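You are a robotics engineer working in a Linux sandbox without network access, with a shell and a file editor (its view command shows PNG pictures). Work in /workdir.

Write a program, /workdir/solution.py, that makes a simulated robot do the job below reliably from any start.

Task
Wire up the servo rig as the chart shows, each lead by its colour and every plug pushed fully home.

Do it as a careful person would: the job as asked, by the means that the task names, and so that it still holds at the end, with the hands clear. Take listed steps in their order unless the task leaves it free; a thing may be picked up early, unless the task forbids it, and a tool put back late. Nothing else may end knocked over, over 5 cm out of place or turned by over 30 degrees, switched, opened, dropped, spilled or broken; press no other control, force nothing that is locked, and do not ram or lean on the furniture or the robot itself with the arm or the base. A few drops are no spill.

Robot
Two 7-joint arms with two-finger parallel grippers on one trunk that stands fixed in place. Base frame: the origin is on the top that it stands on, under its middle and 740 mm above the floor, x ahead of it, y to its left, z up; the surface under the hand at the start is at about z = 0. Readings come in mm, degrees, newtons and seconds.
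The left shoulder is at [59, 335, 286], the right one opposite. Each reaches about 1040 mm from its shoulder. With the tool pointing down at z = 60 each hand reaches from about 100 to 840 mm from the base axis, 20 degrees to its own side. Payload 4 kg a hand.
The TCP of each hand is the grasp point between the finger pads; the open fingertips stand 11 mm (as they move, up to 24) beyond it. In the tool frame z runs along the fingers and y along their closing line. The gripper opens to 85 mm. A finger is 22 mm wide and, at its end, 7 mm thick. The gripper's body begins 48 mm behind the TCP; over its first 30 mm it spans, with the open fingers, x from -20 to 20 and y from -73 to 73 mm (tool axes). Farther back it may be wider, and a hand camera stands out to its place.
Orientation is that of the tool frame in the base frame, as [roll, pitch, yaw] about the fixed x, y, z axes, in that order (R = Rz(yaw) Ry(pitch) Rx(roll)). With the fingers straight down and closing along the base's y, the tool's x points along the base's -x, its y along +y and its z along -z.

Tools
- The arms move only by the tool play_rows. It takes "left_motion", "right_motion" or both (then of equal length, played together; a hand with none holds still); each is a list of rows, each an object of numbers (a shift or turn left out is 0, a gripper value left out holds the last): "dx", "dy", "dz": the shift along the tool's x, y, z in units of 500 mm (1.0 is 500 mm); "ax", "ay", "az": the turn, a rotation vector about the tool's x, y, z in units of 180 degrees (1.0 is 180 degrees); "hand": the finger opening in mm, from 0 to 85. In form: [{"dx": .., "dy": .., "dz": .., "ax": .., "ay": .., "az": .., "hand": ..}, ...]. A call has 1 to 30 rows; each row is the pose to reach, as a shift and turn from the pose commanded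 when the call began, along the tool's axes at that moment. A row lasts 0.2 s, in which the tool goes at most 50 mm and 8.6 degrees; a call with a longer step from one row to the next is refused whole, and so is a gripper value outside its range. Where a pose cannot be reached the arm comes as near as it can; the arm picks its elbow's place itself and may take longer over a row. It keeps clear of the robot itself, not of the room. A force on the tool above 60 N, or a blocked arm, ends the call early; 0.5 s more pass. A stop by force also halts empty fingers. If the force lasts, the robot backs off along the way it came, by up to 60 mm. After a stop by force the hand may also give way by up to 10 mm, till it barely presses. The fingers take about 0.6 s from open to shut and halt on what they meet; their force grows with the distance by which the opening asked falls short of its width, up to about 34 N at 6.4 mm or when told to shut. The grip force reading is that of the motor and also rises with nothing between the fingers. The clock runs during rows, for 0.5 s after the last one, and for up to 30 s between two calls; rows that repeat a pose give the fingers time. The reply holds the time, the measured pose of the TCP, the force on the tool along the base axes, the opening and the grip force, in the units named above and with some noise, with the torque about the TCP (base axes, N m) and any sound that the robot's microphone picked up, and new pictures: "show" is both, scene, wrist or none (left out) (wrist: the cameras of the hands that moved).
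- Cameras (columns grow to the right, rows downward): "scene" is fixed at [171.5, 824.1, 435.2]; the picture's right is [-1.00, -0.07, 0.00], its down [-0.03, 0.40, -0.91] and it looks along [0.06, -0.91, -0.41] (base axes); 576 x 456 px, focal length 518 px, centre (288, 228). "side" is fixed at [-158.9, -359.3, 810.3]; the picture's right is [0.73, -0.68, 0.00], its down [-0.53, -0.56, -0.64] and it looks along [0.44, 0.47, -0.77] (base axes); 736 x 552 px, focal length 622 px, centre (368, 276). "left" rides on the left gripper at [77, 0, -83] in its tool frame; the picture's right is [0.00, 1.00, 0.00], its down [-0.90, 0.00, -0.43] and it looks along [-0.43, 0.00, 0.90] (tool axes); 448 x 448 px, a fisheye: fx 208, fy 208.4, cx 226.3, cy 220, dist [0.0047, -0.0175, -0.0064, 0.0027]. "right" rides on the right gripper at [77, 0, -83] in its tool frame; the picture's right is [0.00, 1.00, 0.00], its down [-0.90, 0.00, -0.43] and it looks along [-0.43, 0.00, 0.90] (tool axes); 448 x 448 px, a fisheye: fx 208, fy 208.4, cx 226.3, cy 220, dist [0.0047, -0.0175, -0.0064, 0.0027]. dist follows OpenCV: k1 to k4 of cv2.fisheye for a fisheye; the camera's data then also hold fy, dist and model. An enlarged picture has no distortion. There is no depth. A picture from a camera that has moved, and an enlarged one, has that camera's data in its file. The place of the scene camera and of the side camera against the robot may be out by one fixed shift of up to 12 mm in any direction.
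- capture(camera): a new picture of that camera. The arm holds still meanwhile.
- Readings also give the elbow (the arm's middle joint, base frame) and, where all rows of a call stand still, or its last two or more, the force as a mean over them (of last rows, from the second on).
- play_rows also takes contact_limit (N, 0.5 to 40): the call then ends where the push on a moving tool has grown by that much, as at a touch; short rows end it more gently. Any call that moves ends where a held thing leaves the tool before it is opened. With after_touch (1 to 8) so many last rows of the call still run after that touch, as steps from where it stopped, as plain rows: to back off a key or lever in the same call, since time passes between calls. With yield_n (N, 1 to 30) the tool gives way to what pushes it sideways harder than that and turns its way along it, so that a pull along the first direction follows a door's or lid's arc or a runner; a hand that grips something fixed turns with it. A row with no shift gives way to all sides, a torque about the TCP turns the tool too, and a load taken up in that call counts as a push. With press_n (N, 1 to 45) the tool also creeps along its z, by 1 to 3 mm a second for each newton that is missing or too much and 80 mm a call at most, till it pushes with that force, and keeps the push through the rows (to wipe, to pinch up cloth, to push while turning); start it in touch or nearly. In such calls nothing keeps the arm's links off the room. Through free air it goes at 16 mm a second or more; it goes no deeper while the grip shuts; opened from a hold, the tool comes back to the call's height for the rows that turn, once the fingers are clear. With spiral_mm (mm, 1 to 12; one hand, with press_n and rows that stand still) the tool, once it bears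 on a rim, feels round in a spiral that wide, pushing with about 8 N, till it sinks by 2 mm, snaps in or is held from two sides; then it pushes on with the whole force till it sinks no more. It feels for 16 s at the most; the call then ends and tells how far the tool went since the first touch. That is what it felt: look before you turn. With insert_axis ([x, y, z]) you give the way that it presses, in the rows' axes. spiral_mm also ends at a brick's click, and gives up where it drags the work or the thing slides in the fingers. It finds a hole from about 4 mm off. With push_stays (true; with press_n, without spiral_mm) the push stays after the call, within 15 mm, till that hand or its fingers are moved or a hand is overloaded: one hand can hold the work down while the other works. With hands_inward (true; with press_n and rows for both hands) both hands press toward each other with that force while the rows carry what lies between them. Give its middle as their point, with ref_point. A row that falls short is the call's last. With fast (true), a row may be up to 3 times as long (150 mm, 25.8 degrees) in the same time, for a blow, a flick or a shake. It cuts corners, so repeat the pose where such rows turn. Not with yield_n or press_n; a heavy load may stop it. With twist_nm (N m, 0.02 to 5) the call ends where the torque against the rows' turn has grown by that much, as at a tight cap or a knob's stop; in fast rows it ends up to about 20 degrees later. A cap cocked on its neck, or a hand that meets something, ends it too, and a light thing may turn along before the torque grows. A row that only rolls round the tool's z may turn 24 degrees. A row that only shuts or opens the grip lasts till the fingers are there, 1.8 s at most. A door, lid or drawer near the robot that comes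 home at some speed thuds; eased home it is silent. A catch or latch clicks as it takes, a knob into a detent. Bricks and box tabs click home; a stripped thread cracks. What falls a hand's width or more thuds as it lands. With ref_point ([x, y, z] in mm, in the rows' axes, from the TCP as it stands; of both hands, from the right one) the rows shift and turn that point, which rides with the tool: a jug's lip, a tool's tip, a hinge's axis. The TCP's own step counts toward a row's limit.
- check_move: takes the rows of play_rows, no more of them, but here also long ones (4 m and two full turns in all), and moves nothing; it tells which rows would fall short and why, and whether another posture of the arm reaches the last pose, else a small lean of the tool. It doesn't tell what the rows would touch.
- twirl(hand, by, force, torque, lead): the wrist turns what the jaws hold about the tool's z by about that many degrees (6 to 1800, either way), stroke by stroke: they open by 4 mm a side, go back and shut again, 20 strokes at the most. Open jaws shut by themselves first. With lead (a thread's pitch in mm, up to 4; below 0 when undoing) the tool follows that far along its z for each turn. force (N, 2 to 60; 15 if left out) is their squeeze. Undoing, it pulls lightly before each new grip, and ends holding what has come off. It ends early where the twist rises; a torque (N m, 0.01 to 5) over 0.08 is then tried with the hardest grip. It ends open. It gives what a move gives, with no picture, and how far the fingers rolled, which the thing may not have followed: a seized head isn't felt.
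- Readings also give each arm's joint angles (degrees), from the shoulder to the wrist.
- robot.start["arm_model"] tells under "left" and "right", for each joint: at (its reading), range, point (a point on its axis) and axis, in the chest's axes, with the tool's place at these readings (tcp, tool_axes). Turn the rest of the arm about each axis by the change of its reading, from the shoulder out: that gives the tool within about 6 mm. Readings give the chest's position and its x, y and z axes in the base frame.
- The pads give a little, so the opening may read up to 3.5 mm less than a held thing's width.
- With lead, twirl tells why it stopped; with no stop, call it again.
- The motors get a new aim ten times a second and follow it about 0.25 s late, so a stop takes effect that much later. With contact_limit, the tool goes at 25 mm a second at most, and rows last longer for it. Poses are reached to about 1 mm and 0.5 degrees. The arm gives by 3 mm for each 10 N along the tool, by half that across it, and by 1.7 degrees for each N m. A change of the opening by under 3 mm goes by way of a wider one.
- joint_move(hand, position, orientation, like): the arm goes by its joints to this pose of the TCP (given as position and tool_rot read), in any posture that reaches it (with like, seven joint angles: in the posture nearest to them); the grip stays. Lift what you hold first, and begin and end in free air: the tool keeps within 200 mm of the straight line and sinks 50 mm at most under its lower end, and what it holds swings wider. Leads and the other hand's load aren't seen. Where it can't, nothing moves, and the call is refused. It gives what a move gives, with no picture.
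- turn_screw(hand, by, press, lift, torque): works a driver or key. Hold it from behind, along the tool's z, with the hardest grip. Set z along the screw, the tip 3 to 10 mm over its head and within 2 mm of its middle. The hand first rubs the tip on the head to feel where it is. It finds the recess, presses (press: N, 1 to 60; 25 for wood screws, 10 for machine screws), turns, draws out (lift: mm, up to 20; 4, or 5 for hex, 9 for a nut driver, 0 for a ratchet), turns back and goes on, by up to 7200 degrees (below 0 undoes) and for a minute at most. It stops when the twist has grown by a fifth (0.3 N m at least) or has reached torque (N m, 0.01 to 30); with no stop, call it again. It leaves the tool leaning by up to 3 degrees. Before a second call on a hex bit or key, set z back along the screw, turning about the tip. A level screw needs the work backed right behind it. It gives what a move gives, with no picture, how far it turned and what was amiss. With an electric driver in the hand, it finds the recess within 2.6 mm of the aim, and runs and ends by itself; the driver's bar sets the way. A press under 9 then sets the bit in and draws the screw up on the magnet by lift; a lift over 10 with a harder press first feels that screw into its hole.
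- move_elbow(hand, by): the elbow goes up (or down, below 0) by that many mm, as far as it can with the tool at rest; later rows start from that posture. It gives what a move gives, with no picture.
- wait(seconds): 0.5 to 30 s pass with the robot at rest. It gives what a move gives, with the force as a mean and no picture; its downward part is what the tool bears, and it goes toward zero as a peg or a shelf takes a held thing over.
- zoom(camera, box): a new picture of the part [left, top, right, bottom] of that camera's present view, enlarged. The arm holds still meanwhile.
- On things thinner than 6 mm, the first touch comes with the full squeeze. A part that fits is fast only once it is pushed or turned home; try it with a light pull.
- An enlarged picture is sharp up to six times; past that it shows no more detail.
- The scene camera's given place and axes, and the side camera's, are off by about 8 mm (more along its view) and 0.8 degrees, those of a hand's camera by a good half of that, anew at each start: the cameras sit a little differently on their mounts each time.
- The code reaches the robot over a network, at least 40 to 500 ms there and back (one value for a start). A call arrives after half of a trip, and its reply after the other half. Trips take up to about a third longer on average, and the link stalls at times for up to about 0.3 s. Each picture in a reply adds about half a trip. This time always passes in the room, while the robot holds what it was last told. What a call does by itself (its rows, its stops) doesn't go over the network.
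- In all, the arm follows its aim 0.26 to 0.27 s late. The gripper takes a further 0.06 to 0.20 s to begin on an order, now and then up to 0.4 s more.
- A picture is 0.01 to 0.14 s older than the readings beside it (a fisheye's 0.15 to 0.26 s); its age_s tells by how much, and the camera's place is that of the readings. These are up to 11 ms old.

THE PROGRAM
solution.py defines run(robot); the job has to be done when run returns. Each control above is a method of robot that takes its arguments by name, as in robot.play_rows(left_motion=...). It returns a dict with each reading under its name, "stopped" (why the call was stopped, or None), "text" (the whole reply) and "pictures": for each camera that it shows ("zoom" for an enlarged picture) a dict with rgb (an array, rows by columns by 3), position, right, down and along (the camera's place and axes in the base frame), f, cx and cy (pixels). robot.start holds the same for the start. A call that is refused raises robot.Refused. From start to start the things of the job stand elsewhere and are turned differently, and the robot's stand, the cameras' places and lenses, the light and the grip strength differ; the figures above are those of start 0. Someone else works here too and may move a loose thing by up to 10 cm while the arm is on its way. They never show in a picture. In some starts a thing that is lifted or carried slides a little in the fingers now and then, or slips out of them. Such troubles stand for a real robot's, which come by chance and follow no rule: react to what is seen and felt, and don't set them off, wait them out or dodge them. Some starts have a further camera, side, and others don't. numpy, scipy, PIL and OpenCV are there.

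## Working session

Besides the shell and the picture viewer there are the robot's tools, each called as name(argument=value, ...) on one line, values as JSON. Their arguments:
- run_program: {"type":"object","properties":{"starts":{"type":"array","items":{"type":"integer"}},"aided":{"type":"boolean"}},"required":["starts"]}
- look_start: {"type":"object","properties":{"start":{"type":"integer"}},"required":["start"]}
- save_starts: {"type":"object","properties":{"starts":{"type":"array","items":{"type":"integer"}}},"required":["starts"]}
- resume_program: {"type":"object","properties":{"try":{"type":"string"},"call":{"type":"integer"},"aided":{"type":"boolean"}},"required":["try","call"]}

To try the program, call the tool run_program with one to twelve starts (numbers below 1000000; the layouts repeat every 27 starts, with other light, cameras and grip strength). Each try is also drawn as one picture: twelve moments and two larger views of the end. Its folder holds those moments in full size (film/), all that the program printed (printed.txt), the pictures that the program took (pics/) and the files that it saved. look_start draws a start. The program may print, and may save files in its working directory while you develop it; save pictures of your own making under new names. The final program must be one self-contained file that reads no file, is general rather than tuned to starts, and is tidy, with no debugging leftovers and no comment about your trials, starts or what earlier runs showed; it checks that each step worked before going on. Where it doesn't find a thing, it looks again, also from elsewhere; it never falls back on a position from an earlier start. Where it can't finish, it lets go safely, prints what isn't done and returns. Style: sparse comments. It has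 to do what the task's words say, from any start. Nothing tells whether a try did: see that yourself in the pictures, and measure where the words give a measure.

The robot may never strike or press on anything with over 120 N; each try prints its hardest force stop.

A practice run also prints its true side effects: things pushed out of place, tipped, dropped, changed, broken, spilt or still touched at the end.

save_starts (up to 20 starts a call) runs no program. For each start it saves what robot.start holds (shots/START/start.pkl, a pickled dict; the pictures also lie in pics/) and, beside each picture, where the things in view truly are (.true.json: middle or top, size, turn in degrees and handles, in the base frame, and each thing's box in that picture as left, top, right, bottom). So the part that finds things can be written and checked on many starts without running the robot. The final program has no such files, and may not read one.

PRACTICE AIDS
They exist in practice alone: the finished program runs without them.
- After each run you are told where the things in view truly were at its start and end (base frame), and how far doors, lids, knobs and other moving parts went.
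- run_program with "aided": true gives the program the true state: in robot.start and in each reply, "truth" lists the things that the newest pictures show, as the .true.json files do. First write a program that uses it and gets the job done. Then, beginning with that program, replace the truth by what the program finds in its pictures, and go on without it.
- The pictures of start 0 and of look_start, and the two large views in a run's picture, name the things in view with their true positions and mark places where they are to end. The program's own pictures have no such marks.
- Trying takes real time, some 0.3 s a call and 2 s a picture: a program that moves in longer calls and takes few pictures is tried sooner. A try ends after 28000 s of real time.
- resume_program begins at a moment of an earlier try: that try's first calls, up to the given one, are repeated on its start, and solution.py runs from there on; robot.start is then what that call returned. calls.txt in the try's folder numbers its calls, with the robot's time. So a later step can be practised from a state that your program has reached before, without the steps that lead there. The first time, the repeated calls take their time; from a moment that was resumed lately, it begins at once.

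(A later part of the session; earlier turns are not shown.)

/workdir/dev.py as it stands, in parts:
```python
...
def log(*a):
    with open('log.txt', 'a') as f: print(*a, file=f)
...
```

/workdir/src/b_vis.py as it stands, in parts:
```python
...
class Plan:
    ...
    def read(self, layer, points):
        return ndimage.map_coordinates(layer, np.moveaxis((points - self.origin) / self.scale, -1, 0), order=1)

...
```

```bash
cd /workdir && cat dev.py build.sh lg.sh pv.py kv.py tv.py; ls runs/021_start4 | head -30
```

```text
# ---- development only ----
import pickle, functools, time, traceback
np.set_printoptions(precision=1, suppress=True, linewidth=220)
_n, _calls, _truth = [0], [0], [None]
def log(*a):
    with open('log.txt', 'a') as f: print(*a, file=f)
_call = Link.call
def _logged(self, control, **kw):
    _calls[0] += 1
    try: r = _call(self, control, **kw)
    except Trouble as t:
        log(f'  #{_calls[0]} REFUSED', t); raise
    name = kw.get('hand') or kw.get('camera') or ('left' if 'left_motion' in kw else 'right')
    s = self.state
    if control in ('capture', 'zoom'):
        if name not in SIDE: return r
        _n[0] += 1; pic = r['pictures'][name if control == 'capture' else 'zoom']
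        job = _job[0]
        pickle.dump(dict(pic=pic, arm=name, mount=job.arms[name].mount, rig=tuple(job.rig) if job.rig else None, truth=r.get('truth'), box=kw.get('box'),
                         state={k: v for k, v in s.items() if k not in ('pictures', 'arm_model', 'truth')}), open(f'k{_n[0]:03d}.pkl', 'wb'))
        log(f'  #{_calls[0]} [k{_n[0]:03d}]', name, control, kw.get('box', ''), r.get('heard', ''), ' '.join(
            f"{t['name'][0]}{[round(x) for x in t['centre']]}/{wrap(t['yaw'] + 90):.0f},{t['tilt']}" for t in r.get('truth') or [] if 'plug' in t['name']))
    else:
        g = lambda w: np.array(s[f'{name}_{w}'])
        log(f'  #{_calls[0]} {s["clock"]:.0f}s {name[0]}', control if control != 'play_rows' else len(kw[name + '_motion']), g('position'), g('tool_rot').round(), 'F', g('ft_force').round(), 'o', g('opening'), g('grip_force'),
            'J', g('joint angles').round().astype(int), 'HEARD ' + r['heard'] if r.get('heard') else '', 'STOP ' + r['stopped'][:110] if r['stopped'] else '')
    return r
Link.call = _logged
def _short(v):
    if isinstance(v, Arm): return v.name
    if isinstance(v, Plug): return f'P({v.at[0]:.1f},{v.at[1]:.1f}/{v.yaw:.0f} {v.score:.2f})'
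    if isinstance(v, (list, tuple)) and not isinstance(v, Rig): return '[' + ' '.join(map(_short, v[:6])) + ']'
    if isinstance(v, (Plan, View)) or callable(v): return type(v).__name__
    if isinstance(v, float): return f'{v:.2f}'
    return str(v)[:80].replace('\n', '')
def _trace(cls, name, enter=True):
    f = getattr(cls, name)
    @functools.wraps(f)
    def g(self, *a, **k):
        if enter: log('>', name, *map(_short, a))
        try: r = f(self, *a, **k)
        except Trouble as t:
            if not hasattr(t, 'logged'): log('!! TROUBLE in', name, t); t.logged = True
            raise
        if r is not None: log('<', name, *([] if enter else map(_short, a)), '=', _short(r))
        return r
    setattr(cls, name, g)
_job = [None]
_init = Job.__init__
def _new(self, robot):
    _job[0] = self; _init(self, robot)
Job.__init__ = _new
for _name, _f in list(vars(Job).items()):
    if callable(_f) and not _name.startswith('_') and _name not in ('posts', 'lane', 'bay', 'close_up', 'use', 'missing', 'snapped', 'survey', 'attempt', 'work', 'loose'): _trace(Job, _name)
for _name in ('plugs', 'pieces', 'room'):
    if hasattr(Plan, _name): _trace(Plan, _name, False)
def resumed(robot, run, name, wired=()):
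    import glob
    K = [pickle.load(open(f, 'rb')) for f in sorted(glob.glob(f'/workdir/runs/{run}/k*.pkl'))]
    class R: pass
    r = R(); r.start = dict(robot.start); r.Refused = robot.Refused
    firsts = {n: next(k for k in K if k['arm'] == n and k['box'] is None) for n in SIDE}
    r.start['pictures'] = {n: firsts[n]['pic'] for n in SIDE}
    job = Job(r); job.link.robot = robot
    for n, a in job.arms.items():
        s = firsts[n]['state']
        a.first = firsts[n]['pic'], np.array(s[n + '_position']), Rot.from_euler('xyz', s[n + '_tool_rot'], degrees=True)
        a.mount = [k for k in K if k['arm'] == n][-1]['mount']
        a.yaw = a.unwound(np.r_[a.position, direction(a.turn.apply([-1, 0, 0]))], a.bearing(a.position) + a.side * (179 - a.read('joint angles')[6]))[3]
    job.rig = Rig(*K[-1]['rig']); job.arm = job.arms[name]; job.wired = set(wired)
    job.expected = {c: [250, 0] for c in LEADS}
    return job
def true_plug(job, colour, tag=''):
    a = job.arm; r = job.link.robot.capture(camera=a.name)
    t = min([t for t in r['truth'] if colour + ' plug' in t['name']], key=lambda t: np.linalg.norm(t['centre'] - a.position))
    log('TRUE', tag, 'tilt', t['tilt'], 'yaw', round(wrap(t['yaw'] + 90)), 'at', np.array(t['centre']), 'in hand', a.turn.inv().apply(t['centre'] - a.position), 'tcp', a.position, 'F', a.read('ft_force'), a.read('opening'), a.read('grip_force'))
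    return t
_grasp = Job.grasp
def _g(self, colour, plug):
    h = _grasp(self, colour, plug)
    if self.link.state.get('truth'):
        try: true_plug(self, colour, 'held')
        except ValueError: pass
    return h
Job.grasp = _g
#!/bin/bash
# build.sh [extra run file]; final: build.sh final
cd /workdir
if [ "$1" = final ]; then cat src/*.py > solution.py; else cat src/*.py dev.py $1 > solution.py; fi
python -m pyflakes solution.py 2>/dev/null | grep -v "imported but unused\|redefinition"; python -c "import ast;ast.parse(open('solution.py').read())"; wc -l solution.py
#!/bin/bash
# lg.sh run-pattern : short story of a run
for d in $(ls -d /workdir/runs/*$1); do echo "== $(basename $d) $(tail -1 $d/calls.txt) snaps $(grep -c 'HEARD.*snap' $d/log.txt)"; grep "^!!\|^> shift\|^> plug_in\|^< upper\|REFUSED\|HEARD\|^< push = False\|^> nudge\|^> roll" $d/log.txt | grep -v "HEARD snap STOP" | sed 's/ \[[^]]*\] F .*HEARD/ HEARD/; s/ STOP.*//; s/\[\[.*//; s/^> plug_in [a-z]* /+/; s/^> shift /~/;s/TROUBLE in //' | cut -c1-110 | tr '\n' '|'; echo; cat $d/printed.txt | tail -5; done
exec(open('/workdir/tv.py').read())
# pv.py cols size run:k,k ...
ims=[];lab=[]
for a in sys.argv[3:]:
    r,ks=a.split(':'); d=sorted(glob.glob(f'runs/*{r}'))[-1]
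    for n in ks.split(','):
        k,v,rig,c,reach,scale=load(f'{d}/k{int(n):03d}.pkl'); P=Plan(v,rig,c,reach); F={c:P.plugs(c,0.5) for c in LEADS}
        s=int(sys.argv[2]); ims+=[cv2.resize(i,(s,s),interpolation=cv2.INTER_AREA) for i in draw(P,F)]; lab+=[f'{r}:{n}',' '.join(f'{c[0]}{p.score:.2f}' for c in F for p in F[c])]
mont(ims,int(sys.argv[1]),'v/a.png',1,lab)
import sys,pickle,glob,cv2
from mont import mont
d=sys.argv[1]; d=d if '/' in d else sorted(glob.glob(f'runs/*{d}*'))[-1]
ims=[];lab=[]
for k in sys.argv[4:]:
    if k.endswith('png'): ims.append(cv2.imread(d+'/'+k))
    else: ims.append(pickle.load(open(f'{d}/k{int(k):03d}.pkl','rb'))['pic']['rgb'][::-1,::-1,::-1].copy())
    lab.append(k)
mont(ims,int(sys.argv[2]),'v/a.png',float(sys.argv[3]),lab)
import sys,pickle,time,glob
exec(''.join(open(f).read() for f in sorted(glob.glob('/workdir/src/*.py'))))
from mont import mont
np.set_printoptions(precision=1,suppress=True,linewidth=200)
COL={'red':(0,0,255),'green':(0,255,0),'blue':(255,0,0),'yellow':(0,255,255)}
def draw(P,found=None):
    im=P.rgb[...,::-1].copy(); m=np.zeros_like(im,np.float32)+40*P.seen[...,None]
    for c,l in P.layers.items(): m+=l[...,None]*COL[c]
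    m=m.clip(0,255).astype(np.uint8)
    for c,F in (found or {}).items():
        for p in F:
            a=((p.at-P.origin)/P.scale)[::-1]; b=((p.at+25*heading(p.yaw)-P.origin)/P.scale)[::-1]
            cv2.line(m,tuple(a.round().astype(int)),tuple(b.round().astype(int)),(255,255,255),1)
    return im[::-1,::-1].copy(),m[::-1,::-1].copy()
def load(f):
    k=pickle.load(open(f,'rb')); v=View(k['pic'],k['mount']); rig=Rig(*k['rig'])
    if k['box'] is None: c=v.eye[:2]+[30,0]; reach=330; scale=1.4
    else:
        p=k['pic']; ray=lambda u,w: v.axes@[(u-p['cx'])/p['f'],(w-p['cy'])/p['f'],1]
        hit=lambda r: v.eye+r*(7-v.eye[2])/r[2]
        c=hit(ray(224,224))[:2]; reach=min(150,np.linalg.norm(hit(ray(0,224))-hit(ray(448,224)))/2); scale=max(0.4,reach/224)
    return k,v,rig,c,reach,scale
def body(t):
    col=t['name'].split()[0]; yaw=t['yaw']+90
    return col,np.array(t['centre'][:2])+heading(yaw)*(t['size'][2]/2-LEADS[col].pin-13),wrap(yaw)
calls.txt
film
film.png
k001.pkl
k002.pkl
k003.pkl
k004.pkl
k005.pkl
k006.pkl
k007.pkl
k008.pkl
k009.pkl
k010.pkl
k011.pkl
k012.pkl
k013.pkl
k014.pkl
k015.pkl
k016.pkl
k017.pkl
k018.pkl
k019.pkl
k020.pkl
k021.pkl
k022.pkl
k023.pkl
k024.pkl
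k025.pkl
k026.pkl
k027.pkl
```

```bash
cd /workdir && ./lg.sh '021_*'
```

```text
== 021_start12 355 654.4 s joint_move snaps 8
< upper_first = [green red]|~green |~red |< upper_first = [blue yellow]|~blue |+COMPUTER|  #112 255s r 15 [ 430.2 -375.    48. ] HEARD snap |~yellow |+JOYSTICK|  #149 326s r 17 [ 432.2 -259.8   47.7] HEARD snap |+DATA|+STICK|< push = False|+SERVO|< push = False|< push = False|!! plug_in the green plug did not go into SERVO|+SERVO|!! grasp the fingers closed on 8 mm and not on the green plug|+SERVO|+MOTOR|+POWER|+DC|!! find no loose red plug is to be seen|+DC|  #318 620s l 15 [430.   29.6  47.5] HEARD snap |
== 021_start14 303 600.5 s joint_move snaps 8
< upper_first = [green red]|~green |~red |< upper_first = [blue yellow]|~blue |+COMPUTER|~yellow |+JOYSTICK|  #149 336s r 17 [ 380.  -160.    47.8] HEARD snap |+DATA|+STICK|!! grasp the fingers closed on 0 mm and not on the yellow plug|+STICK|+SERVO|  #213 448s l 18 [379.7 350.1  47.9] HEARD snap |+MOTOR|+POWER|  #248 522s l 15 [381.4 239.8  48.2] HEARD snap |+DC|
== 021_start15 317 630.5 s joint_move snaps 8
< upper_first = [green red]|~green |!! grasp the fingers closed on 7 mm and not on the green plug|~green |~red |< upper_first = [blue yellow]|~blue |+COMPUTER|~yellow |+JOYSTICK|  #159 365s r 18 [ 431.6 -260.1   47.7] HEARD snap |+DATA|!! grasp the fingers closed on 0 mm and not on the blue plug|+DATA|< push = False|+STICK|< push = False|+SERVO|+MOTOR|< push = False|+POWER|+DC|
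== 021_start18 352 678.1 s joint_move snaps 8
< upper_first = [green red]|~green |~red |< upper_first = [blue yellow]|~blue |!! grasp the fingers closed on 0 mm and not on the blue plug|~blue |+COMPUTER|  #121 273s r 14 [ 430.7 -275.3   47.6] HEARD snap |~yellow |+JOYSTICK|+DATA|+STICK|+SERVO|< push = False|< push = False|!! plug_in the green plug did not go into SERVO|+SERVO|  #233 476s l 17 [429.8 349.8  47.4] HEARD snap |+MOTOR|+POWER|+DC|!! plug_in the red plug did not go into DC|+DC|
== 021_start22 301 563.4 s joint_move snaps 8
< upper_first = [green red]|~green |~red |< upper_first = [blue yellow]|~blue |!! grasp the fingers closed on 0 mm and not on the blue plug|~blue |+COMPUTER|~yellow |+JOYSTICK|+DATA|+STICK|+SERVO|+MOTOR|+POWER|+DC|
== 021_start23 302 699.7 s joint_move snaps 8
< upper_first = [green red]|~green |~red |< upper_first = [blue yellow]|~blue |+COMPUTER|~yellow |+JOYSTICK|+DATA|!! grasp the fingers closed on 0 mm and not on the blue plug|+DATA|  #178 444s r 15 [429.9 -99.8  47.4] HEARD snap |+STICK|  #194 477s r 18 [431.   -9.7  47.7] HEARD snap |+SERVO|+MOTOR|+POWER|+DC|
== 021_start24 302 601.0 s play_rows snaps 4
< upper_first = [green red]|~green |!! grasp the fingers closed on 0 mm and not on the green plug|~green |~red |< upper_first = [blue yellow]|~blue |+COMPUTER|< push = False|~yellow |+JOYSTICK|  #160 375s r 17 [ 430.3 -160.1   47.5] HEARD snap |+DATA|+STICK|+SERVO|< push = False|< push = False|!! plug_in the green plug did not go into SERVO|+SERVO|> nudge green P(360.3,346.6/-3 0.89) [ 1.6 30. ]|!! nudge there was no room to grip the green plug|+SERVO|> nudge green P(362.3,372.3/-0 0.89) [ 0.2 30. ]|!! nudge there was no room to grip the green plug|+SERVO|> nudge green P(363.9,388.6/0 0.88) [  0.1 -30. ]|!! nudge there was no room to grip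 the green plug|+SERVO|> nudge green P(364.3,399.6/2 0.89) [-0.8 30. ]|!! nudge there was no room to grip the green plug|+SERVO|> nudge green P(363.7,416.8/2 0.89) [  1. -30.]|!! nudge there was no room to grip the green plug|+SERVO|> nudge green P(364.2,426.7/10 0.89) [-5.2 29.5]|!! nudge there was no room to grip the green plug|
Not done: there was no room to grip the green plug
== 021_start25 320 613.4 s joint_move snaps 8
< upper_first = [green red]|~green |~red |!! grasp the fingers closed on 0 mm and not on the red plug|~red |< upper_first = [blue yellow]|~blue |+COMPUTER|~yellow |+JOYSTICK|+DATA|!! grasp the fingers closed on 0 mm and not on the blue plug|+DATA|+STICK|+SERVO|< push = False|+MOTOR|+POWER|+DC|
== 021_start3 314 676.2 s joint_move snaps 8
< upper_first = [green red]|~green |~red |< upper_first = [blue yellow]|~blue |+COMPUTER|< push = False|~yellow |!! grasp the fingers closed on 0 mm and not on the yellow plug|~yellow |!! grasp the fingers closed on 0 mm and not on the yellow plug|~yellow |+JOYSTICK|  #174 414s r 17 [ 432.5 -159.7   47.8] HEARD snap |+DATA|+STICK|  #206 472s r 18 [429.6  40.   47.5] HEARD snap |+SERVO|+MOTOR|+POWER|+DC|
== 021_start4 302 556.2 s play_rows snaps 2
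< upper_first = [red green]|~red |> nudge red P(168.8,-16.6/95 1.00) [-29.9  -2.8]|!! nudge there was no room to grip the red plug|~red |~green |< upper_first = [blue yellow]|~blue |+COMPUTER|  #124 266s r 15 [ 431.  -275.1   44.7] HEARD snap |~yellow |+JOYSTICK|  #161 337s r 17 [ 432.  -160.1   47.6] HEARD snap |+DATA|> roll_over blue|!! roll_over the blue plug lay on its edge|+DATA|> roll_over blue|!! roll_over the blue plug lay on its edge|+DATA|> roll_over blue|!! roll_over the blue plug lay on its edge|+DATA|> roll_over blue|!! roll_over the blue plug lay on its edge|+DATA|> roll_over blue|!! roll_over the blue plug lay on its edge|+DATA|> roll_over blue|!! roll_over the blue plug lay on its edge|+DATA|> roll_over blue|!! roll_over the blue plug lay on its edge|
Not done: the blue plug lay on its edge
== 021_start5 352 702.1 s joint_move snaps 8
< upper_first = [green red]|~green |~red |< upper_first = [blue yellow]|~blue |+COMPUTER|  #114 274s r 15 [ 379.9 -324.9   47. ] HEARD snap |~yellow |+JOYSTICK|  #151 351s r 18 [ 381.  -209.9   47.6] HEARD snap |+DATA|!! grasp the fingers closed on 0 mm and not on the blue plug|+DATA|+STICK|+SERVO|< push = False|< push = False|!! plug_in the green plug did not go into SERVO|+SERVO|  #238 512s l 17 [378.2 300.2  47.5] HEARD snap |+MOTOR|  #266 569s l 18 [380.6 -54.9  47.7] HEARD snap |+POWER|+DC|!! grasp the fingers closed on 0 mm and not on the red plug|+DC|  #315 664s l 15 [381.2  80.2  47.6] HEARD snap |
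== 021_start9 43 80.4 s play_rows snaps 0
< upper_first = [red green]|~red |!! shift the left arm stopped short|!! recover the left arm stopped short|
Not done: the left arm stopped short
```

View /workdir/runs/021_start15/film.png

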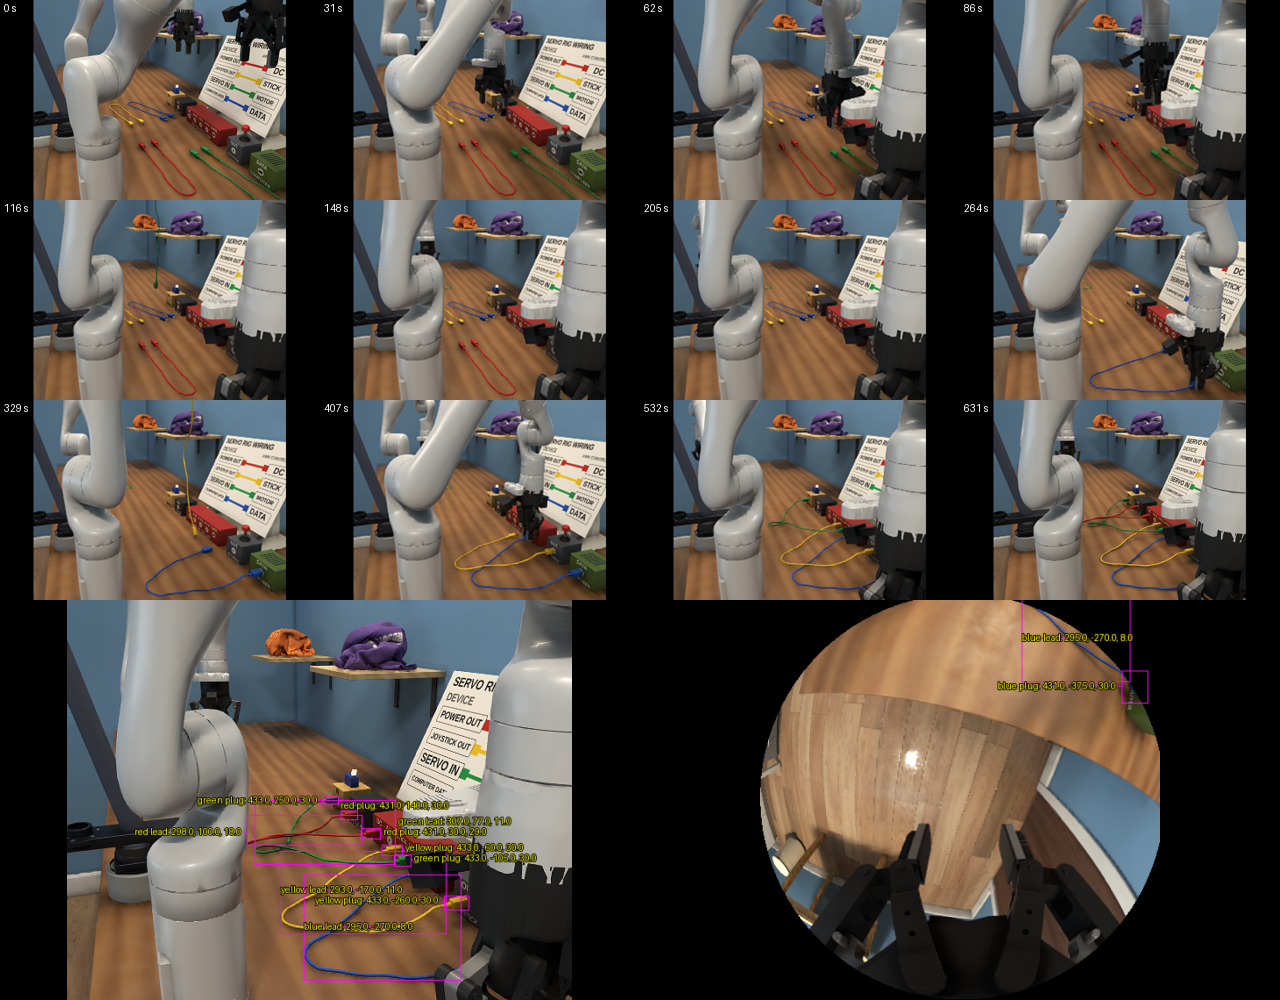

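```bash
cd /workdir && tail -22 runs/021_start9/log.txt | cut -c1-260; echo; grep -n -B14 -A3 "closed on" runs/021_start14/log.txt | cut -c1-240
```

```text
< find = [P(235.6,-157.9/76 0.99) P(188.5,-165.6/82 0.95)]
> grasp red P(188.5,-165.6/82 0.95)
> hover red P(188.5,-165.6/82 0.95)
  #33 64s l 13 [ 188.  -165.1  120.2] [-180.    0.  -98.] F [ 0. -0.  0.] o 28.1 0.0 J [ 68  39 -12  88   9  54  15]  
  #34 [k016] left zoom [157, 130, 291, 264]  r[188, -166, 7]/82,90 r[235, -158, 7]/75,89 y[175, -81, 7]/-83,90 y[218, -75, 7]/-83,90 g[333, -137, 7]/32,90 g[354, -140, 7]/57,90 b[314, -32, 7]/-110,90 b[355, -47, 7]/-110,90
< plugs red 0.50 = [P(187.6,-165.5/81 1.00) P(235.3,-158.4/74 0.97)]
< hover = [Plan P(187.6,-165.5/81 1.00)]
< room red P(187.6,-165.5/81 1.00) 4 = [21.5 21.5]
  #35 66s l 3 [ 186.  -167.3   54.7] [-180.    0.  -99.] F [ 1. -0. -0.] o 28.1 0.0 J [ 69  45 -11  91  11  45  14]  
  #36 68s l 4 [ 187.9 -170.2   35.4] [-180.    0.  -99.] F [0. 0. 0.] o 28.1 0.0 J [ 69  47 -11  91  11  43  14]  
  #37 69s l 1 [ 187.7 -170.2   35.2] [-180.    0.  -99.] F [1. 0. 1.] o 14.2 5.7 J [ 69  47 -11  91  11  43  14]  
  #38 74s l 22 [ 187.3 -172.8   24.4] [-180.   -0.  -99.] F [ 2. -2.  7.] o 14.2 6.1 J [ 69  48 -10  91  12  41  14]  
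  #39 76s l 1 [ 187.3 -172.8   24.3] [-180.   -0.  -99.] F [ 0. -0.  8.] o 14.2 42.0 J [ 69  48 -10  91  12  42  14]  
  #40 76s l 1 [ 185.9 -165.9   44.5] [-180.   -0.  -99.] F [-0. -0. -0.] o 14.2 42.0 J [ 69  46 -11  92  11  44  14]  
< grasp = [17.00 17.30 True]
TRUE held tilt 90 yaw 81 at [ 187. -160.   27.] in hand [-6.  -0.2 17.5] tcp [ 185.9 -165.9   44.5] F [-0.2 -0.4 -0.3] 14.2 42.0
< take = [17.00 17.30 True]
  #41 79s l 19 [ 169.3 -280.3  247.4] [-180.    0.  -99.] F [ 0.  0. -1.] o 14.2 41.7 J [ 76  48 -12  45   9  88  14]  
!! TROUBLE in shift the left arm stopped short
> recover
  #42 80s l 8 [ 169.7 -280.1  247.3] [-180.    0.  -99.] F [ 1.  0. -0.] o 14.2 42.1 J [ 75  48 -12  45   9  88  14]  
!! TROUBLE in recover the left arm stopped short

306-< plugs yellow 0.50 = [P(336.3,-12.4/-1 0.98)]
307-< find = [P(336.3,-12.4/-1 0.98)]
308-> grasp yellow P(336.3,-12.4/-1 0.98)
309-> hover yellow P(336.3,-12.4/-1 0.98)
310-  #171 369s r 4 [334.4 -11.8 117.9] [-180.    0.  179.] F [-0.  0.  1.] o 28.1 0.0 J [ 49  29  -1 107   1  44 128]  
311-  #172 [k040] right zoom [160, 129, 294, 263]  r[9, 904, 11]/119,70 r[63, 1005, 7]/110,90 y[383, -160, 30]/0,89 y[339, -13, 7]/-2,90 g[235, 880, 11]/93,67 g[319, 939, 7]/95,90 b[381, -275, 30]/0,90 b[381, -50, 30]/0,89
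312-< plugs yellow 0.50 = [P(337.2,-12.4/-2 0.99)]
313-< hover = [Plan P(337.2,-12.4/-2 0.99)]
314-< room yellow P(337.2,-12.4/-2 0.99) 4 = [21.5 21.5]
315-  #173 371s r 3 [335.4 -12.   55. ] [180.  -0. 179.] F [-0. -1.  0.] o 28.1 0.1 J [ 48  36   0 110   0  34 130]  
316-  #174 372s r 5 [333.1 -12.2  36.4] [180.   0. 178.] F [ 1. -0. -0.] o 28.1 0.1 J [ 49  38   0 112   0  30 129]  
317-  #175 374s r 1 [332.9 -12.2  37.8] [180.   0. 178.] F [-1. -0.  3.] o 11.9 0.3 J [ 49  38   0 112   0  30 129]  
318-  #176 378s r 26 [332.7 -12.   37.8] [180.   0. 178.] F [-0. -1.  4.] o 11.7 0.2 J [ 49  38   0 112   0  30 129]  STOP stopped in row 17 (right hand): the force on the tool changed by as much as was asked; the commanded pose now 
319-  #177 379s r 1 [333.1 -12.5  37.8] [180.   0. 178.] F [ 0. -1.  3.] o 0.2 25.1 J [ 49  38   0 112   1  30 128]  
320:!! TROUBLE in grasp the fingers closed on 0 mm and not on the yellow plug
321-> recover
322-  #178 380s r 1 [332.9 -12.9  36.5] [180.   0. 178.] F [0. 0. 0.] o 30.3 0.1 J [ 49  38   0 112   1  30 128]  
323-  #179 382s r 3 [334.1 -12.8 129.9] [180.   0. 178.] F [ 0. -0.  0.] o 30.3 0.1 J [ 48  28  -1 107   0  46 129]  
```

```bash
cd /workdir && for s in 15 18 22 23 24 25 3 5 12; do echo "=== $s"; grep -B9 "closed on" runs/021_start$s/log.txt | grep -v "^< room\|^< plugs\|^> hover" | sed 's/ J \[[^]]*\]//' | cut -c1-230 | grep "zoom\|< hover\|closed\| 2[0-9] \[\|s [lr] 1 " ; done
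```

```text
=== 15
  #31 [k013] left zoom [158, 127, 290, 259]  r[214, -99, 7]/94,90 r[258, -96, 7]/94,90 y[223, 80, 7]/-80,90 y[266, 88, 7]/-80,90 g[349, -199, 7]/101,90 g[392, -190, 7]/101,90 b[361, 94, 7]/-68,90 b[402, 110, 7]/-68,90
< hover = [Plan P(348.7,-200.7/101 1.00)]
  #34 67s l 1 [ 349.7 -206.1   38.2] [180.   0. -79.] F [-0.  2.  2.] o 11.8 0.0  
  #35 73s l 26 [ 355.  -206.9   36.2] [-179.   -0.  -79.] F [-1.  1.  4.] o 12.9 1.9  STOP stopped in row 26 (left hand): the force on the tool changed by as much as was asked; the commanded pose now l
  #36 78s l 1 [ 356. -208.   39.] [-179.   -1.  -79.] F [0. 0. 7.] o 6.8 10.0  
!! TROUBLE in grasp the fingers closed on 7 mm and not on the green plug
  #166 [k037] right zoom [160, 134, 294, 268]  r[7, 904, 11]/121,73 r[76, 995, 7]/112,90 y[433, -260, 30]/0,89 y[399, -91, 7]/7,90 g[235, 880, 10]/94,72 g[314, 934, 7]/99,90 b[431, -375, 30]/0,90 b[395, -193, 7]/9,90
< hover = [Plan P(397.4,-192.6/9 0.98)]
  #169 377s r 1 [ 394.  -193.5   37.4] [-180.    0. -170.] F [-0. -1.  3.] o 16.5 2.5  
  #170 380s r 25 [ 393.9 -192.3   37.8] [-180.    0. -170.] F [-2. -2.  5.] o 15.9 0.1  STOP stopped in row 15 (right hand): the force on the tool changed by as much as was asked; the commanded pose now 
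  #171 382s r 1 [ 395.9 -191.4   37.9] [-180.    0. -170.] F [ 0. -2.  5.] o 0.1 24.3  
!! TROUBLE in grasp the fingers closed on 0 mm and not on the blue plug
=== 18
  #79 [k020] right zoom [162, 133, 290, 261]  r[7, 902, 11]/120,73 r[79, 996, 7]/111,90 y[181, 13, 7]/-120,90 y[219, -9, 7]/-120,90 g[236, 882, 11]/96,67 g[323, 942, 7]/95,90 b[322, 184, 7]/-109,90 b[364, 170, 7]/-109,90
< hover = [Plan P(320.8,182.5/-109 0.93)]
  #82 193s r 1 [323.2 186.1  37.9] [180.   0.  71.] F [ 0. -1.  1.] o 15.8 0.0  STOP stopped in row 1 (right hand): the held thing left the tool; the commanded pose is now the measured one
  #83 198s r 26 [324.8 185.9  38.1] [179.  -0.  71.] F [-0. -0.  2.] o 3.0 0.2  STOP stopped in row 22 (right hand): the force on the tool changed by as much as was asked; the commanded pose now 
  #84 199s r 1 [326.1 185.8  38. ] [179.  -0.  71.] F [1. 0. 1.] o 0.0 29.9  
!! TROUBLE in grasp the fingers closed on 0 mm and not on the blue plug
=== 22
  #82 [k023] right zoom [154, 131, 286, 263]  r[9, 902, 11]/120,73 r[84, 996, 7]/111,90 y[197, -14, 7]/-81,90 y[240, -7, 7]/-81,90 g[237, 881, 11]/96,67 g[322, 938, 7]/94,90 b[367, 101, 7]/-82,90 b[411, 107, 7]/-82,90
< hover = [Plan P(366.8,100.4/-82 0.91)]
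  #85 188s r 1 [366.3 105.4  37.5] [180.  -0.  98.] F [-0. -0.  2.] o 16.3 0.3  
  #86 193s r 25 [367.6 105.8  37.6] [180.   0.  99.] F [-1.  1.  2.] o 16.0 0.9  STOP stopped in row 21 (right hand): the force on the tool changed by as much as was asked; the commanded pose now 
  #87 194s r 1 [368.  105.2  37.9] [180.   0.  99.] F [-1.  0.  2.] o 0.1 26.3  
!! TROUBLE in grasp the fingers closed on 0 mm and not on the blue plug
=== 23
  #157 [k038] right zoom [157, 132, 283, 258]  r[6, 905, 11]/120,73 r[74, 989, 7]/112,90 y[433, -210, 30]/0,89 y[381, -19, 7]/21,90 g[232, 882, 11]/91,67 g[323, 939, 7]/93,90 b[431, -325, 30]/0,89 b[383, -102, 7]/21,90
< hover = [Plan P(384.3,-101.4/20 0.97)]
  #160 406s r 1 [ 380.6 -103.8   37.6] [ 180.    0. -160.] F [-1. -0.  3.] o 15.6 0.1  
  #161 410s r 25 [ 381.4 -102.6   37.8] [-180.   -0. -160.] F [-1. -1.  4.] o 16.3 0.8  STOP stopped in row 16 (right hand): the force on the tool changed by as much as was asked; the commanded pose now 
  #162 412s r 1 [ 381.2 -102.1   37.8] [ 180.   -0. -160.] F [-0.  1.  2.] o 0.0 29.0  
!! TROUBLE in grasp the fingers closed on 0 mm and not on the blue plug
=== 24
  #31 [k013] left zoom [156, 130, 288, 262]  r[325, 44, 7]/94,90 r[369, 47, 7]/94,90 y[257, 232, 7]/-80,90 y[300, 239, 7]/-80,90 g[353, -147, 7]/119,90 g[392, -125, 7]/119,90 b[371, 155, 7]/-88,90 b[415, 157, 7]/-88,90
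< hover = [Plan P(353.9,-147.6/117 0.99)]
  #34 68s l 1 [ 357.7 -152.3   37.9] [180.   0. -63.] F [-2. -2.  3.] o 12.4 1.0  
  #35 73s l 26 [ 357.9 -152.2   38.1] [-180.   -1.  -63.] F [-0.  1.  4.] o 11.1 0.1  STOP stopped in row 23 (left hand): the force on the tool changed by as much as was asked; the commanded pose now l
  #36 74s l 1 [ 357.8 -152.6   38. ] [-180.   -1.  -63.] F [ 0. -0.  4.] o 0.0 33.6  
!! TROUBLE in grasp the fingers closed on 0 mm and not on the green plug
=== 25
  #57 [k019] left zoom [158, 128, 292, 262]  r[291, -219, 7]/102,90 r[334, -210, 7]/102,90 y[202, -95, 7]/-116,90 y[242, -114, 7]/-116,90 g[238, 881, 11]/102,67 g[329, 943, 7]/86,90 b[357, 55, 7]/-59,89 b[395, 77, 7]/-59,90
< hover = [Plan P(289.0,-218.7/103 0.98)]
  #60 133s l 1 [ 291.1 -222.8   37.9] [180.   0. -78.] F [1. 0. 4.] o 11.9 0.3  
  #61 138s l 26 [ 291.2 -224.1   37.9] [-180.   -0.  -77.] F [-0.  0.  3.] o 11.9 0.0  STOP stopped in row 23 (left hand): the force on the tool changed by as much as was asked; the commanded pose now l
  #62 139s l 1 [ 291.3 -224.4   37.9] [-180.   -0.  -77.] F [0. 0. 3.] o 0.1 23.9  
!! TROUBLE in grasp the fingers closed on 0 mm and not on the red plug
  #171 [k042] right zoom [161, 134, 289, 262]  r[8, 901, 10]/120,76 r[73, 988, 7]/115,90 y[433, -260, 30]/0,90 y[399, -106, 7]/-2,90 g[238, 881, 11]/102,67 g[329, 943, 7]/86,90 b[431, -375, 30]/0,90 b[398, -207, 7]/5,90
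< hover = [Plan P(400.4,-206.9/6 0.93)]
  #174 367s r 1 [ 396.5 -207.9   37.6] [ 180.    0. -174.] F [-1. -0.  2.] o 15.8 0.1  
  #175 371s r 25 [ 396.6 -207.1   37.7] [-180.    0. -175.] F [-1. -0.  4.] o 15.7 0.5  STOP stopped in row 15 (right hand): the force on the tool changed by as much as was asked; the commanded pose now 
  #176 372s r 1 [ 397.  -206.4   37.9] [ 180.   -0. -174.] F [-0.  0.  6.] o 0.0 23.9  
!! TROUBLE in grasp the fingers closed on 0 mm and not on the blue plug
=== 3
  #120 [k030] right zoom [164, 133, 292, 261]  r[7, 903, 10]/121,74 r[83, 995, 7]/112,90 y[189, 74, 7]/-96,90 y[229, 76, 7]/-74,90 g[236, 880, 9]/102,80 g[359, 939, 7]/100,90 b[431, -275, 31]/0,88 b[391, -57, 7]/22,90
< hover = [Plan P(188.4,76.0/-96 0.98)]
  #123 303s r 1 [189.2  82.   38.2] [180.   0.  84.] F [ 0. -0. -1.] o 11.8 0.0  
  #124 307s r 26 [190.1  82.6  37.7] [180.   0.  85.] F [-0. -1.  3.] o 11.8 0.2  STOP stopped in row 18 (right hand): the force on the tool changed by as much as was asked; the commanded pose now 
  #125 308s r 1 [189.8  83.   37.8] [180.  -0.  85.] F [-1.  0.  3.] o 0.0 27.3  
!! TROUBLE in grasp the fingers closed on 0 mm and not on the yellow plug
  #132 [k033] right zoom [163, 135, 291, 263]  r[7, 903, 10]/121,74 r[83, 995, 7]/112,90 y[192, 74, 7]/-94,90 y[229, 76, 7]/-74,90 g[236, 880, 9]/102,80 g[359, 939, 7]/100,90 b[431, -275, 31]/0,88 b[391, -57, 7]/22,90
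< hover = [Plan P(191.9,76.4/-95 0.98)]
  #135 326s r 1 [193.8  81.6  37.9] [-180.   -0.   85.] F [-1. -1.  3.] o 12.0 0.1  
  #136 330s r 26 [194.   81.9  37.9] [-180.   -0.   85.] F [0. 0. 4.] o 12.0 0.8  STOP stopped in row 17 (right hand): the force on the tool changed by as much as was asked; the commanded pose now 
  #137 332s r 1 [194.1  81.4  37.9] [180.   0.  85.] F [-2.  0.  3.] o 0.0 27.1  
!! TROUBLE in grasp the fingers closed on 0 mm and not on the yellow plug
=== 5
  #158 [k038] right zoom [157, 133, 293, 269]  r[9, 895, 7]/98,90 r[82, 983, 7]/121,90 y[383, -210, 30]/0,89 y[347, -71, 7]/-13,90 g[233, 878, 11]/91,68 g[331, 963, 7]/95,90 b[381, -325, 30]/0,90 b[347, -136, 7]/-4,90
< hover = [Plan P(347.9,-136.3/-3 0.95)]
  #161 363s r 1 [ 343.3 -135.1   37.7] [-180.   -0.  177.] F [ 0. -0.  1.] o 16.5 0.4  
  #162 367s r 26 [ 343.5 -134.7   37.3] [-180.    0.  177.] F [-1. -2.  5.] o 16.0 0.2  STOP stopped in row 17 (right hand): the force on the tool changed by as much as was asked; the commanded pose now 
  #163 369s r 1 [ 345.3 -134.9   37.7] [-180.    0.  177.] F [-1. -2.  7.] o 0.0 13.2  
!! TROUBLE in grasp the fingers closed on 0 mm and not on the blue plug
  #293 [k068] left zoom [166, 129, 298, 261]  r[381, 190, 30]/0,90 r[243, 618, 7]/110,90 y[383, -210, 30]/0,89 y[383, -10, 30]/0,91 g[383, 300, 30]/113,90 g[383, -55, 30]/-180,89 b[381, -325, 30]/0,90 b[381, -100, 30]/0,91
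< hover = [Plan P(241.8,619.7/110 0.97)]
  #296 625s l 1 [242.5 616.1  37.8] [-180.    0.  -70.] F [1. 1. 2.] o 12.1 0.2  
  #297 630s l 26 [243.  615.6  37.9] [180.   0. -70.] F [-1. -2.  5.] o 12.1 0.0  STOP stopped in row 17 (left hand): the force on the tool changed by as much as was asked; the commanded pose now l
  #298 631s l 1 [243.7 616.1  37.8] [180.   0. -70.] F [1. 0. 6.] o 0.1 13.0  
!! TROUBLE in grasp the fingers closed on 0 mm and not on the red plug
=== 12
< hover = [Plan P(361.5,244.5/-4 0.90)]
  #219 442s l 1 [351.9 246.8  35.9] [180.  -0. 176.] F [-1.  1.  3.] o 14.0 3.9  
  #220 445s l 23 [352.1 247.1  36.3] [180.   0. 176.] F [-1.  0.  7.] o 12.2 2.2  STOP stopped in row 13 (left hand): the force on the tool changed by as much as was asked; the commanded pose now l
  #221 446s l 1 [352.  247.2  38.5] [-180.    0.  176.] F [-0.  1.  9.] o 7.5 18.3  
!! TROUBLE in grasp the fingers closed on 8 mm and not on the green plug
```

```bash
cd /workdir && cat > th.py <<'E'
import sys,re,glob
for d in sorted(glob.glob('runs/*'+sys.argv[1])):
    L=open(d+'/log.txt').read().split('\n'); out=[]; cur=None
    for i,l in enumerate(L):
        if l.startswith('> plug_in'): cur=[l.split()[-1]]; out.append(cur)
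        elif l.startswith('> shift'): cur=None
        elif cur is not None and l.startswith('TRUE held'):
            m=re.search(r'tilt (\d+).*in hand \[(.*?)\]',l); cur.append(f"t{m[1]} {' '.join(m[2].split())}")
        elif cur is not None and l.startswith('< push'): cur.append(l[9])
    print(d[5:], ' | '.join(' '.join(c) for c in out))
E
python th.py '021_*'
```

```text
021_start12 COMPUTER t90 -1.2 -0.4 16.8 T | JOYSTICK t89 -1.5 -0.5 17.2 T | DATA t90 -3. 1. 16.7 T | STICK t90 -4.7 0.3 17.2 F | SERVO t85 0.2 0.2 16.4 F F | SERVO | SERVO t90 -4.5 -0. 17.6 T | MOTOR t90 -4. 0.4 16.5 T | POWER t89 -0.3 -0.5 17.4 T | DC | DC t90 -2.2 -0.3 17.1 T
021_start14 COMPUTER t90 -0.9 0.6 17.6 T | JOYSTICK t90 -3.1 0. 16.9 T | DATA t89 -1.9 -0.2 17.8 T | STICK | STICK t90 -4.8 -0. 17.5 T | SERVO t90 -3.6 -0.3 16. T | MOTOR t90 -5.4 -0.2 17.4 T | POWER t90 0.2 -0.1 17.4 T | DC t90 -1.8 0.2 16.8 T
021_start15 COMPUTER t90 -1.8 0.5 17. T | JOYSTICK t90 -1.3 -0.3 17.9 T | DATA | DATA t90 -2.2 0. 17.3 F | STICK t90 -2.9 0.5 17.6 F | SERVO t90 -4. 0.3 17.4 T | MOTOR t90 -4.6 0.6 17.3 F | POWER t90 -2.2 0.2 17.3 T | DC t90 -1.8 0.3 16.7 T
021_start18 COMPUTER t90 -1.5 -0.1 17.2 T | JOYSTICK t90 -4.6 0.2 18.1 T | DATA t90 -2.8 -0.2 17.2 T | STICK t90 -5.4 0. 17.4 T | SERVO t88 -1.9 -0.5 16.4 F F | SERVO t90 -4.3 -0.3 17.4 T | MOTOR t90 -5.5 -0.2 16.9 T | POWER t90 -1.9 -0.7 16.8 T | DC t90 -2. 0.5 28.9 | DC t90 -2.7 -0.1 17.7 T
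021_start22 COMPUTER t90 -1.5 0.3 16.9 T | JOYSTICK t89 -2.6 0.3 17.3 T | DATA t90 -2.7 -0.2 17.6 T | STICK t90 -4.9 -0.1 17.8 T | SERVO t89 -2.1 0.3 16.7 T | MOTOR t90 -6.1 0.3 17.4 T | POWER t90 -2.5 -0.3 16.4 T | DC t90 -3.4 -0.5 17.7 T
021_start23 COMPUTER t90 -0.8 -0.1 17.7 T | JOYSTICK t90 -3.3 0.6 16.5 T | DATA | DATA t90 -2. -0.2 16.9 T | STICK t90 -3.4 0. 17.2 T | SERVO t90 -3.1 -0.2 18.3 T | MOTOR t89 -3.9 -0.2 20.3 T | POWER t90 -1.9 -0.1 17.8 T | DC t90 -3.9 0.2 17.9 T
021_start24 COMPUTER t90 -2.7 -0. 17.2 F | JOYSTICK t90 -3.6 0. 17.7 T | DATA t90 -1.5 -0.4 17.3 T | STICK t90 -5.7 -0.1 17.3 T | SERVO t89 -2. -0.1 17.8 F F | SERVO | SERVO | SERVO | SERVO | SERVO | SERVO
021_start25 COMPUTER t90 -0.2 0.2 17.4 T | JOYSTICK t90 -4.1 -0.1 16.8 T | DATA | DATA t90 -1.1 0.7 16.7 T | STICK t90 -4.7 -0.3 17.2 T | SERVO t90 -1. 0.2 16.9 F | MOTOR t90 -3.1 -1. 15.2 T | POWER t90 0.2 -0.5 17.3 T | DC t90 -2.4 0.4 18. T
021_start3 COMPUTER t90 -0.4 0.1 17.6 F | JOYSTICK t89 -1.9 0.1 17.8 T | DATA t90 -4.1 0.2 17.1 T | STICK t90 -4.6 0.6 17.4 T | SERVO t90 -5.3 -0.1 17.8 T | MOTOR t89 -7.5 0. 19.5 T | POWER t89 -1.8 0.5 16.7 T | DC t92 -1.3 0.6 18. T
021_start4 COMPUTER t82 -2.5 -0.3 15.6 T | JOYSTICK t90 -1.9 0.2 17.2 T | DATA | DATA | DATA | DATA | DATA | DATA | DATA
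021_start5 COMPUTER t90 -2.3 -0.1 17.7 T | JOYSTICK t89 -3.4 0.7 16.6 T | DATA | DATA t90 -2.3 0.5 16.9 T | STICK t90 -6.1 0. 16.9 T | SERVO t84 -1.7 -0.5 15.9 F F | SERVO t90 -5.8 0.3 17.6 T | MOTOR t90 -3.9 -0.7 17.4 T | POWER t90 -3.6 0.1 16.8 T | DC | DC t90 -0.8 -0.4 17. T
021_start9 
```

```bash
cd /workdir && awk '/^> plug_in green SERVO/{c++} c>=1&&c<=2' runs/021_start24/log.txt | sed 's/ J \[[^]]*\]//' | cut -c1-250
```

```text
> plug_in green SERVO
> take green function
> find green
  #195 439s r 10 [ 292.2 -328.8  220.9] [-180.   -0.  135.] F [ 0.  0. -0.] o 27.6 0.1  
  #196 443s r joint_move [ 230.3 -599.4  140. ] [-180.   -0.  105.] F [ 1. -0.  0.] o 27.6 0.1  
  #197 446s l 9 [180.9 899.5 200.9] [-180.   -0.  -90.] F [-1.  0.  0.] o 49.7 0.1  
  #198 [k041] left capture   r[9, 900, 10]/129,75 r[98, 981, 7]/121,90 y[433, -160, 30]/0,90 y[433, 40, 30]/0,90 g[234, 879, 11]/106,66 g[340, 961, 7]/110,90 b[431, -275, 31]/0,87 b[431, -50, 30]/0,90
< plugs green 0.45 = [P(236.0,879.6/112 0.91) P(342.6,958.9/107 0.90)]
  #199 [k042] left zoom [126, 104, 246, 224]  r[9, 900, 10]/129,75 r[98, 981, 7]/121,90 y[433, -160, 30]/0,90 y[433, 40, 30]/0,90 g[234, 879, 11]/106,66 g[340, 961, 7]/110,90 b[431, -275, 31]/0,87 b[431, -50, 30]/0,90
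< plugs green 0.50 = [P(236.0,879.4/111 0.97)]
  #200 [k043] left zoom [79, 168, 175, 264]  r[9, 900, 10]/129,75 r[98, 981, 7]/121,90 y[433, -160, 30]/0,90 y[433, 40, 30]/0,90 g[234, 879, 11]/106,66 g[340, 961, 7]/110,90 b[431, -275, 31]/0,87 b[431, -50, 30]/0,90
< plugs green 0.50 = [P(341.4,958.7/110 0.96)]
< find = [P(236.0,879.4/111 0.97) P(341.4,958.7/110 0.96)]
> grasp green P(236.0,879.4/111 0.97)
> hover green P(236.0,879.4/111 0.97)
  #201 449s l 4 [234.7 879.  118.4] [180.   0. -69.] F [ 1.  0. -0.] o 27.7 0.0  
  #202 [k044] left zoom [152, 128, 286, 262]  r[9, 900, 10]/129,75 r[98, 981, 7]/121,90 y[433, -160, 30]/0,90 y[433, 40, 30]/0,90 g[234, 879, 11]/106,66 g[340, 961, 7]/110,90 b[431, -275, 31]/0,87 b[431, -50, 30]/0,90
< plugs green 0.50 = [P(234.2,879.5/105 0.97)]
< hover = [Plan P(234.2,879.5/105 0.97)]
< room green P(234.2,879.5/105 0.97) 4 = [21.5 21.5]
  #203 451s l 3 [234.2 875.2  54.5] [-180.   -0.  -75.] F [1. 0. 0.] o 27.7 0.0  
  #204 452s l 4 [236.9 876.6  35.1] [-180.   -0.  -74.] F [ 0.  0. -1.] o 27.7 0.1  
  #205 454s l 1 [236.9 876.8  35.6] [-180.    0.  -74.] F [0. 0. 1.] o 13.9 7.7  
  #206 459s l 23 [237.3 876.6  25.2] [-180.    0.  -75.] F [ 1. -2.  8.] o 13.9 8.0  
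  #207 460s l 1 [237.1 876.8  24.7] [-179.    0.  -75.] F [ 2. -2. 10.] o 13.9 40.4  
  #208 461s l 1 [233.5 875.2  43.8] [180.  -0. -74.] F [ 0. -0.  0.] o 13.9 39.7  
< grasp = [17.00 17.70 True]
TRUE held tilt 89 yaw 106 at [233. 877.  26.] in hand [-2.  -0.1 17.8] tcp [233.5 875.2  43.8] F [ 0.1 -0.1  0.2] 13.9 39.7
< take = [17.00 17.70 True]
> carry [387.19 349.58 47.70 0]
  #209 465s l 15 [346.1 594.3 169.1] [ 180.    0. -106.] F [-0. -1.  1.] o 13.9 40.4  
  #210 469s l 15 [386.1 349.4  49.9] [-180.    0. -180.] F [-0. -0. -1.] o 13.9 40.0  
  #211 470s l 2 [408.2 348.8  48. ] [180.  -0. 180.] F [-1. -0. -0.] o 13.9 40.7  
> push [427.2 349.6  47.7]
  #212 474s l 17 [416.7 349.3  47.4] [180.  -1. 180.] F [-3.  0.  1.] o 13.9 40.0  STOP stopped in row 13 (left hand): the force on the tool changed by as much as was asked; the commanded pose now l
< push = False
  #213 479s l 5 [427.2 349.9  51.2] [-180.   -2.  180.] F [-2. -1.  0.] o 13.9 40.2  STOP stopped in row 5 (left hand): it sank and bears again, or is held from two sides; the commanded pose is now th
> push [427.2 349.6  47.7]
  #214 481s l 7 [429.2 350.1  51.3] [-180.   -3.  180.] F [-2. -2.  0.] o 13.9 41.1  STOP stopped in row 7 (left hand): the force on the tool changed by as much as was asked; the commanded pose now li
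< push = False
  #215 484s l 10 [399.4 350.8  51.5] [180.  -2. 180.] F [ 1.  0. -0.] o 13.9 40.1  
> carry [359.19 349.58 45 0]
  #216 486s l 6 [358.9 349.6  43.1] [-180.   -0. -180.] F [-0.  0. -1.] o 13.9 40.2  
> put_down green
  #217 488s l 5 [358.8 349.1  26.7] [-180.   -0. -180.] F [-1. -1.  1.] o 13.9 40.0  STOP stopped in row 5 (left hand): the force on the tool changed by as much as was asked; the commanded pose now li
  #218 489s l 1 [358.8 349.2  26.6] [-180.   -0. -180.] F [ 0. -0.  1.] o 27.6 0.2  
  #219 490s l 3 [358.7 348.8 120.5] [ 180.    0. -180.] F [-1.  0.  0.] o 27.6 0.1  
!! TROUBLE in plug_in the green plug did not go into SERVO
> recover
  #220 492s l 1 [358.8 349.2 120.5] [ 180.    0. -180.] F [ 0.  0. -0.] o 29.5 0.0  
  #221 493s l 1 [359.7 348.7 130.3] [-180.   -0.  180.] F [1. 0. 0.] o 29.5 0.1  
> plug_in green SERVO
> take green function
> find green
  #222 494s l 4 [333.2 289.5 188. ] [180.   0. 180.] F [-0.  0.  0.] o 49.5 0.1  
  #223 [k045] left capture   r[9, 900, 10]/129,75 r[98, 981, 7]/121,90 y[433, -160, 30]/0,90 y[433, 40, 30]/0,90 g[361, 344, 10]/-4,90 g[353, 929, 7]/-97,90 b[431, -275, 31]/0,87 b[431, -50, 30]/0,90
< plugs green 0.45 = [P(360.6,345.8/-3 0.86)]
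  #224 [k046] left zoom [201, 138, 321, 258]  r[9, 900, 10]/129,75 r[98, 981, 7]/121,90 y[433, -160, 30]/0,90 y[433, 40, 30]/0,90 g[361, 344, 10]/-4,90 g[353, 929, 7]/-97,90 b[431, -275, 31]/0,87 b[431, -50, 30]/0,90
< plugs green 0.50 = [P(360.3,345.7/-4 0.93)]
< find = [P(360.3,345.7/-4 0.93)]
> grasp green P(360.3,345.7/-4 0.93)
> hover green P(360.3,345.7/-4 0.93)
  #225 497s l 4 [360.1 345.6 119.9] [-180.    0.  176.] F [ 0.  0. -0.] o 27.6 0.0  
  #226 [k047] left zoom [155, 127, 291, 263]  r[9, 900, 10]/129,75 r[98, 981, 7]/121,90 y[433, -160, 30]/0,90 y[433, 40, 30]/0,90 g[361, 344, 10]/-4,90 g[353, 929, 7]/-97,90 b[431, -275, 31]/0,87 b[431, -50, 30]/0,90
< plugs green 0.50 = [P(360.3,346.6/-3 0.89)]
< hover = [Plan P(360.3,346.6/-3 0.89)]
< room green P(360.3,346.6/-3 0.89) 4 = [21.5  2.5]
< room green P(360.3,346.6/-3 0.89) 10 = [21.5  2.5]
< room green P(360.3,346.6/-3 0.89) 17 = [21.5  2.5]
> nudge green P(360.3,346.6/-3 0.89) [ 1.6 30. ]
  #227 499s l 3 [361.  347.1  91.2] [180.   0. 177.] F [ 0. -0. -0.] o 0.1 34.9  
  #228 500s l 1 [359.8 347.5  56.4] [-180.    0.  177.] F [-0. -0. -1.] o 0.1 35.5  
  #229 502s l 14 [360.  346.2  42.5] [180.   0. 177.] F [0. 0. 1.] o 0.1 35.9  STOP stopped in row 9 (left hand): the force on the tool changed by as much as was asked; the commanded pose now li
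  #230 507s l 20 [361.6 375.4  37.8] [180.   0. 177.] F [-1. -0.  4.] o 0.1 34.1  
  #231 508s l 3 [361.8 374.6 117.9] [180.   0. 177.] F [-0. -0. -0.] o 0.1 35.5  
!! TROUBLE in nudge there was no room to grip the green plug
> recover
  #232 509s l 1 [361.9 374.5 117.6] [180.  -0. 177.] F [-0.  0. -0.] o 30.2 0.1  
  #233 510s l 1 [362.1 375.  131.8] [180.  -0. 177.] F [-1. -0.  0.] o 30.2 0.1  
```

```bash
cd /workdir && python pv.py 4 320 021_start24:44,47,50,53 && grep "k05[0-9]\]" runs/021_start24/log.txt | cut -c1-60
```

```text
  #238 [k050] left zoom [154, 125, 292, 263]  r[9, 900, 10]/
  #247 [k051] left capture   r[9, 900, 10]/129,75 r[98, 981,
  #248 [k052] left zoom [234, 146, 344, 256]  r[9, 900, 10]/
  #250 [k053] left zoom [153, 122, 291, 260]  r[9, 900, 10]/
  #259 [k054] left capture   r[9, 900, 10]/129,75 r[98, 981,
  #260 [k055] left zoom [241, 144, 351, 254]  r[9, 900, 10]/
  #262 [k056] left zoom [151, 126, 289, 264]  r[9, 900, 10]/
  #271 [k057] left capture   r[9, 900, 10]/129,75 r[98, 981,
  #272 [k058] left zoom [253, 145, 361, 253]  r[9, 900, 10]/
  #274 [k059] left zoom [151, 126, 289, 264]  r[9, 900, 10]/
```

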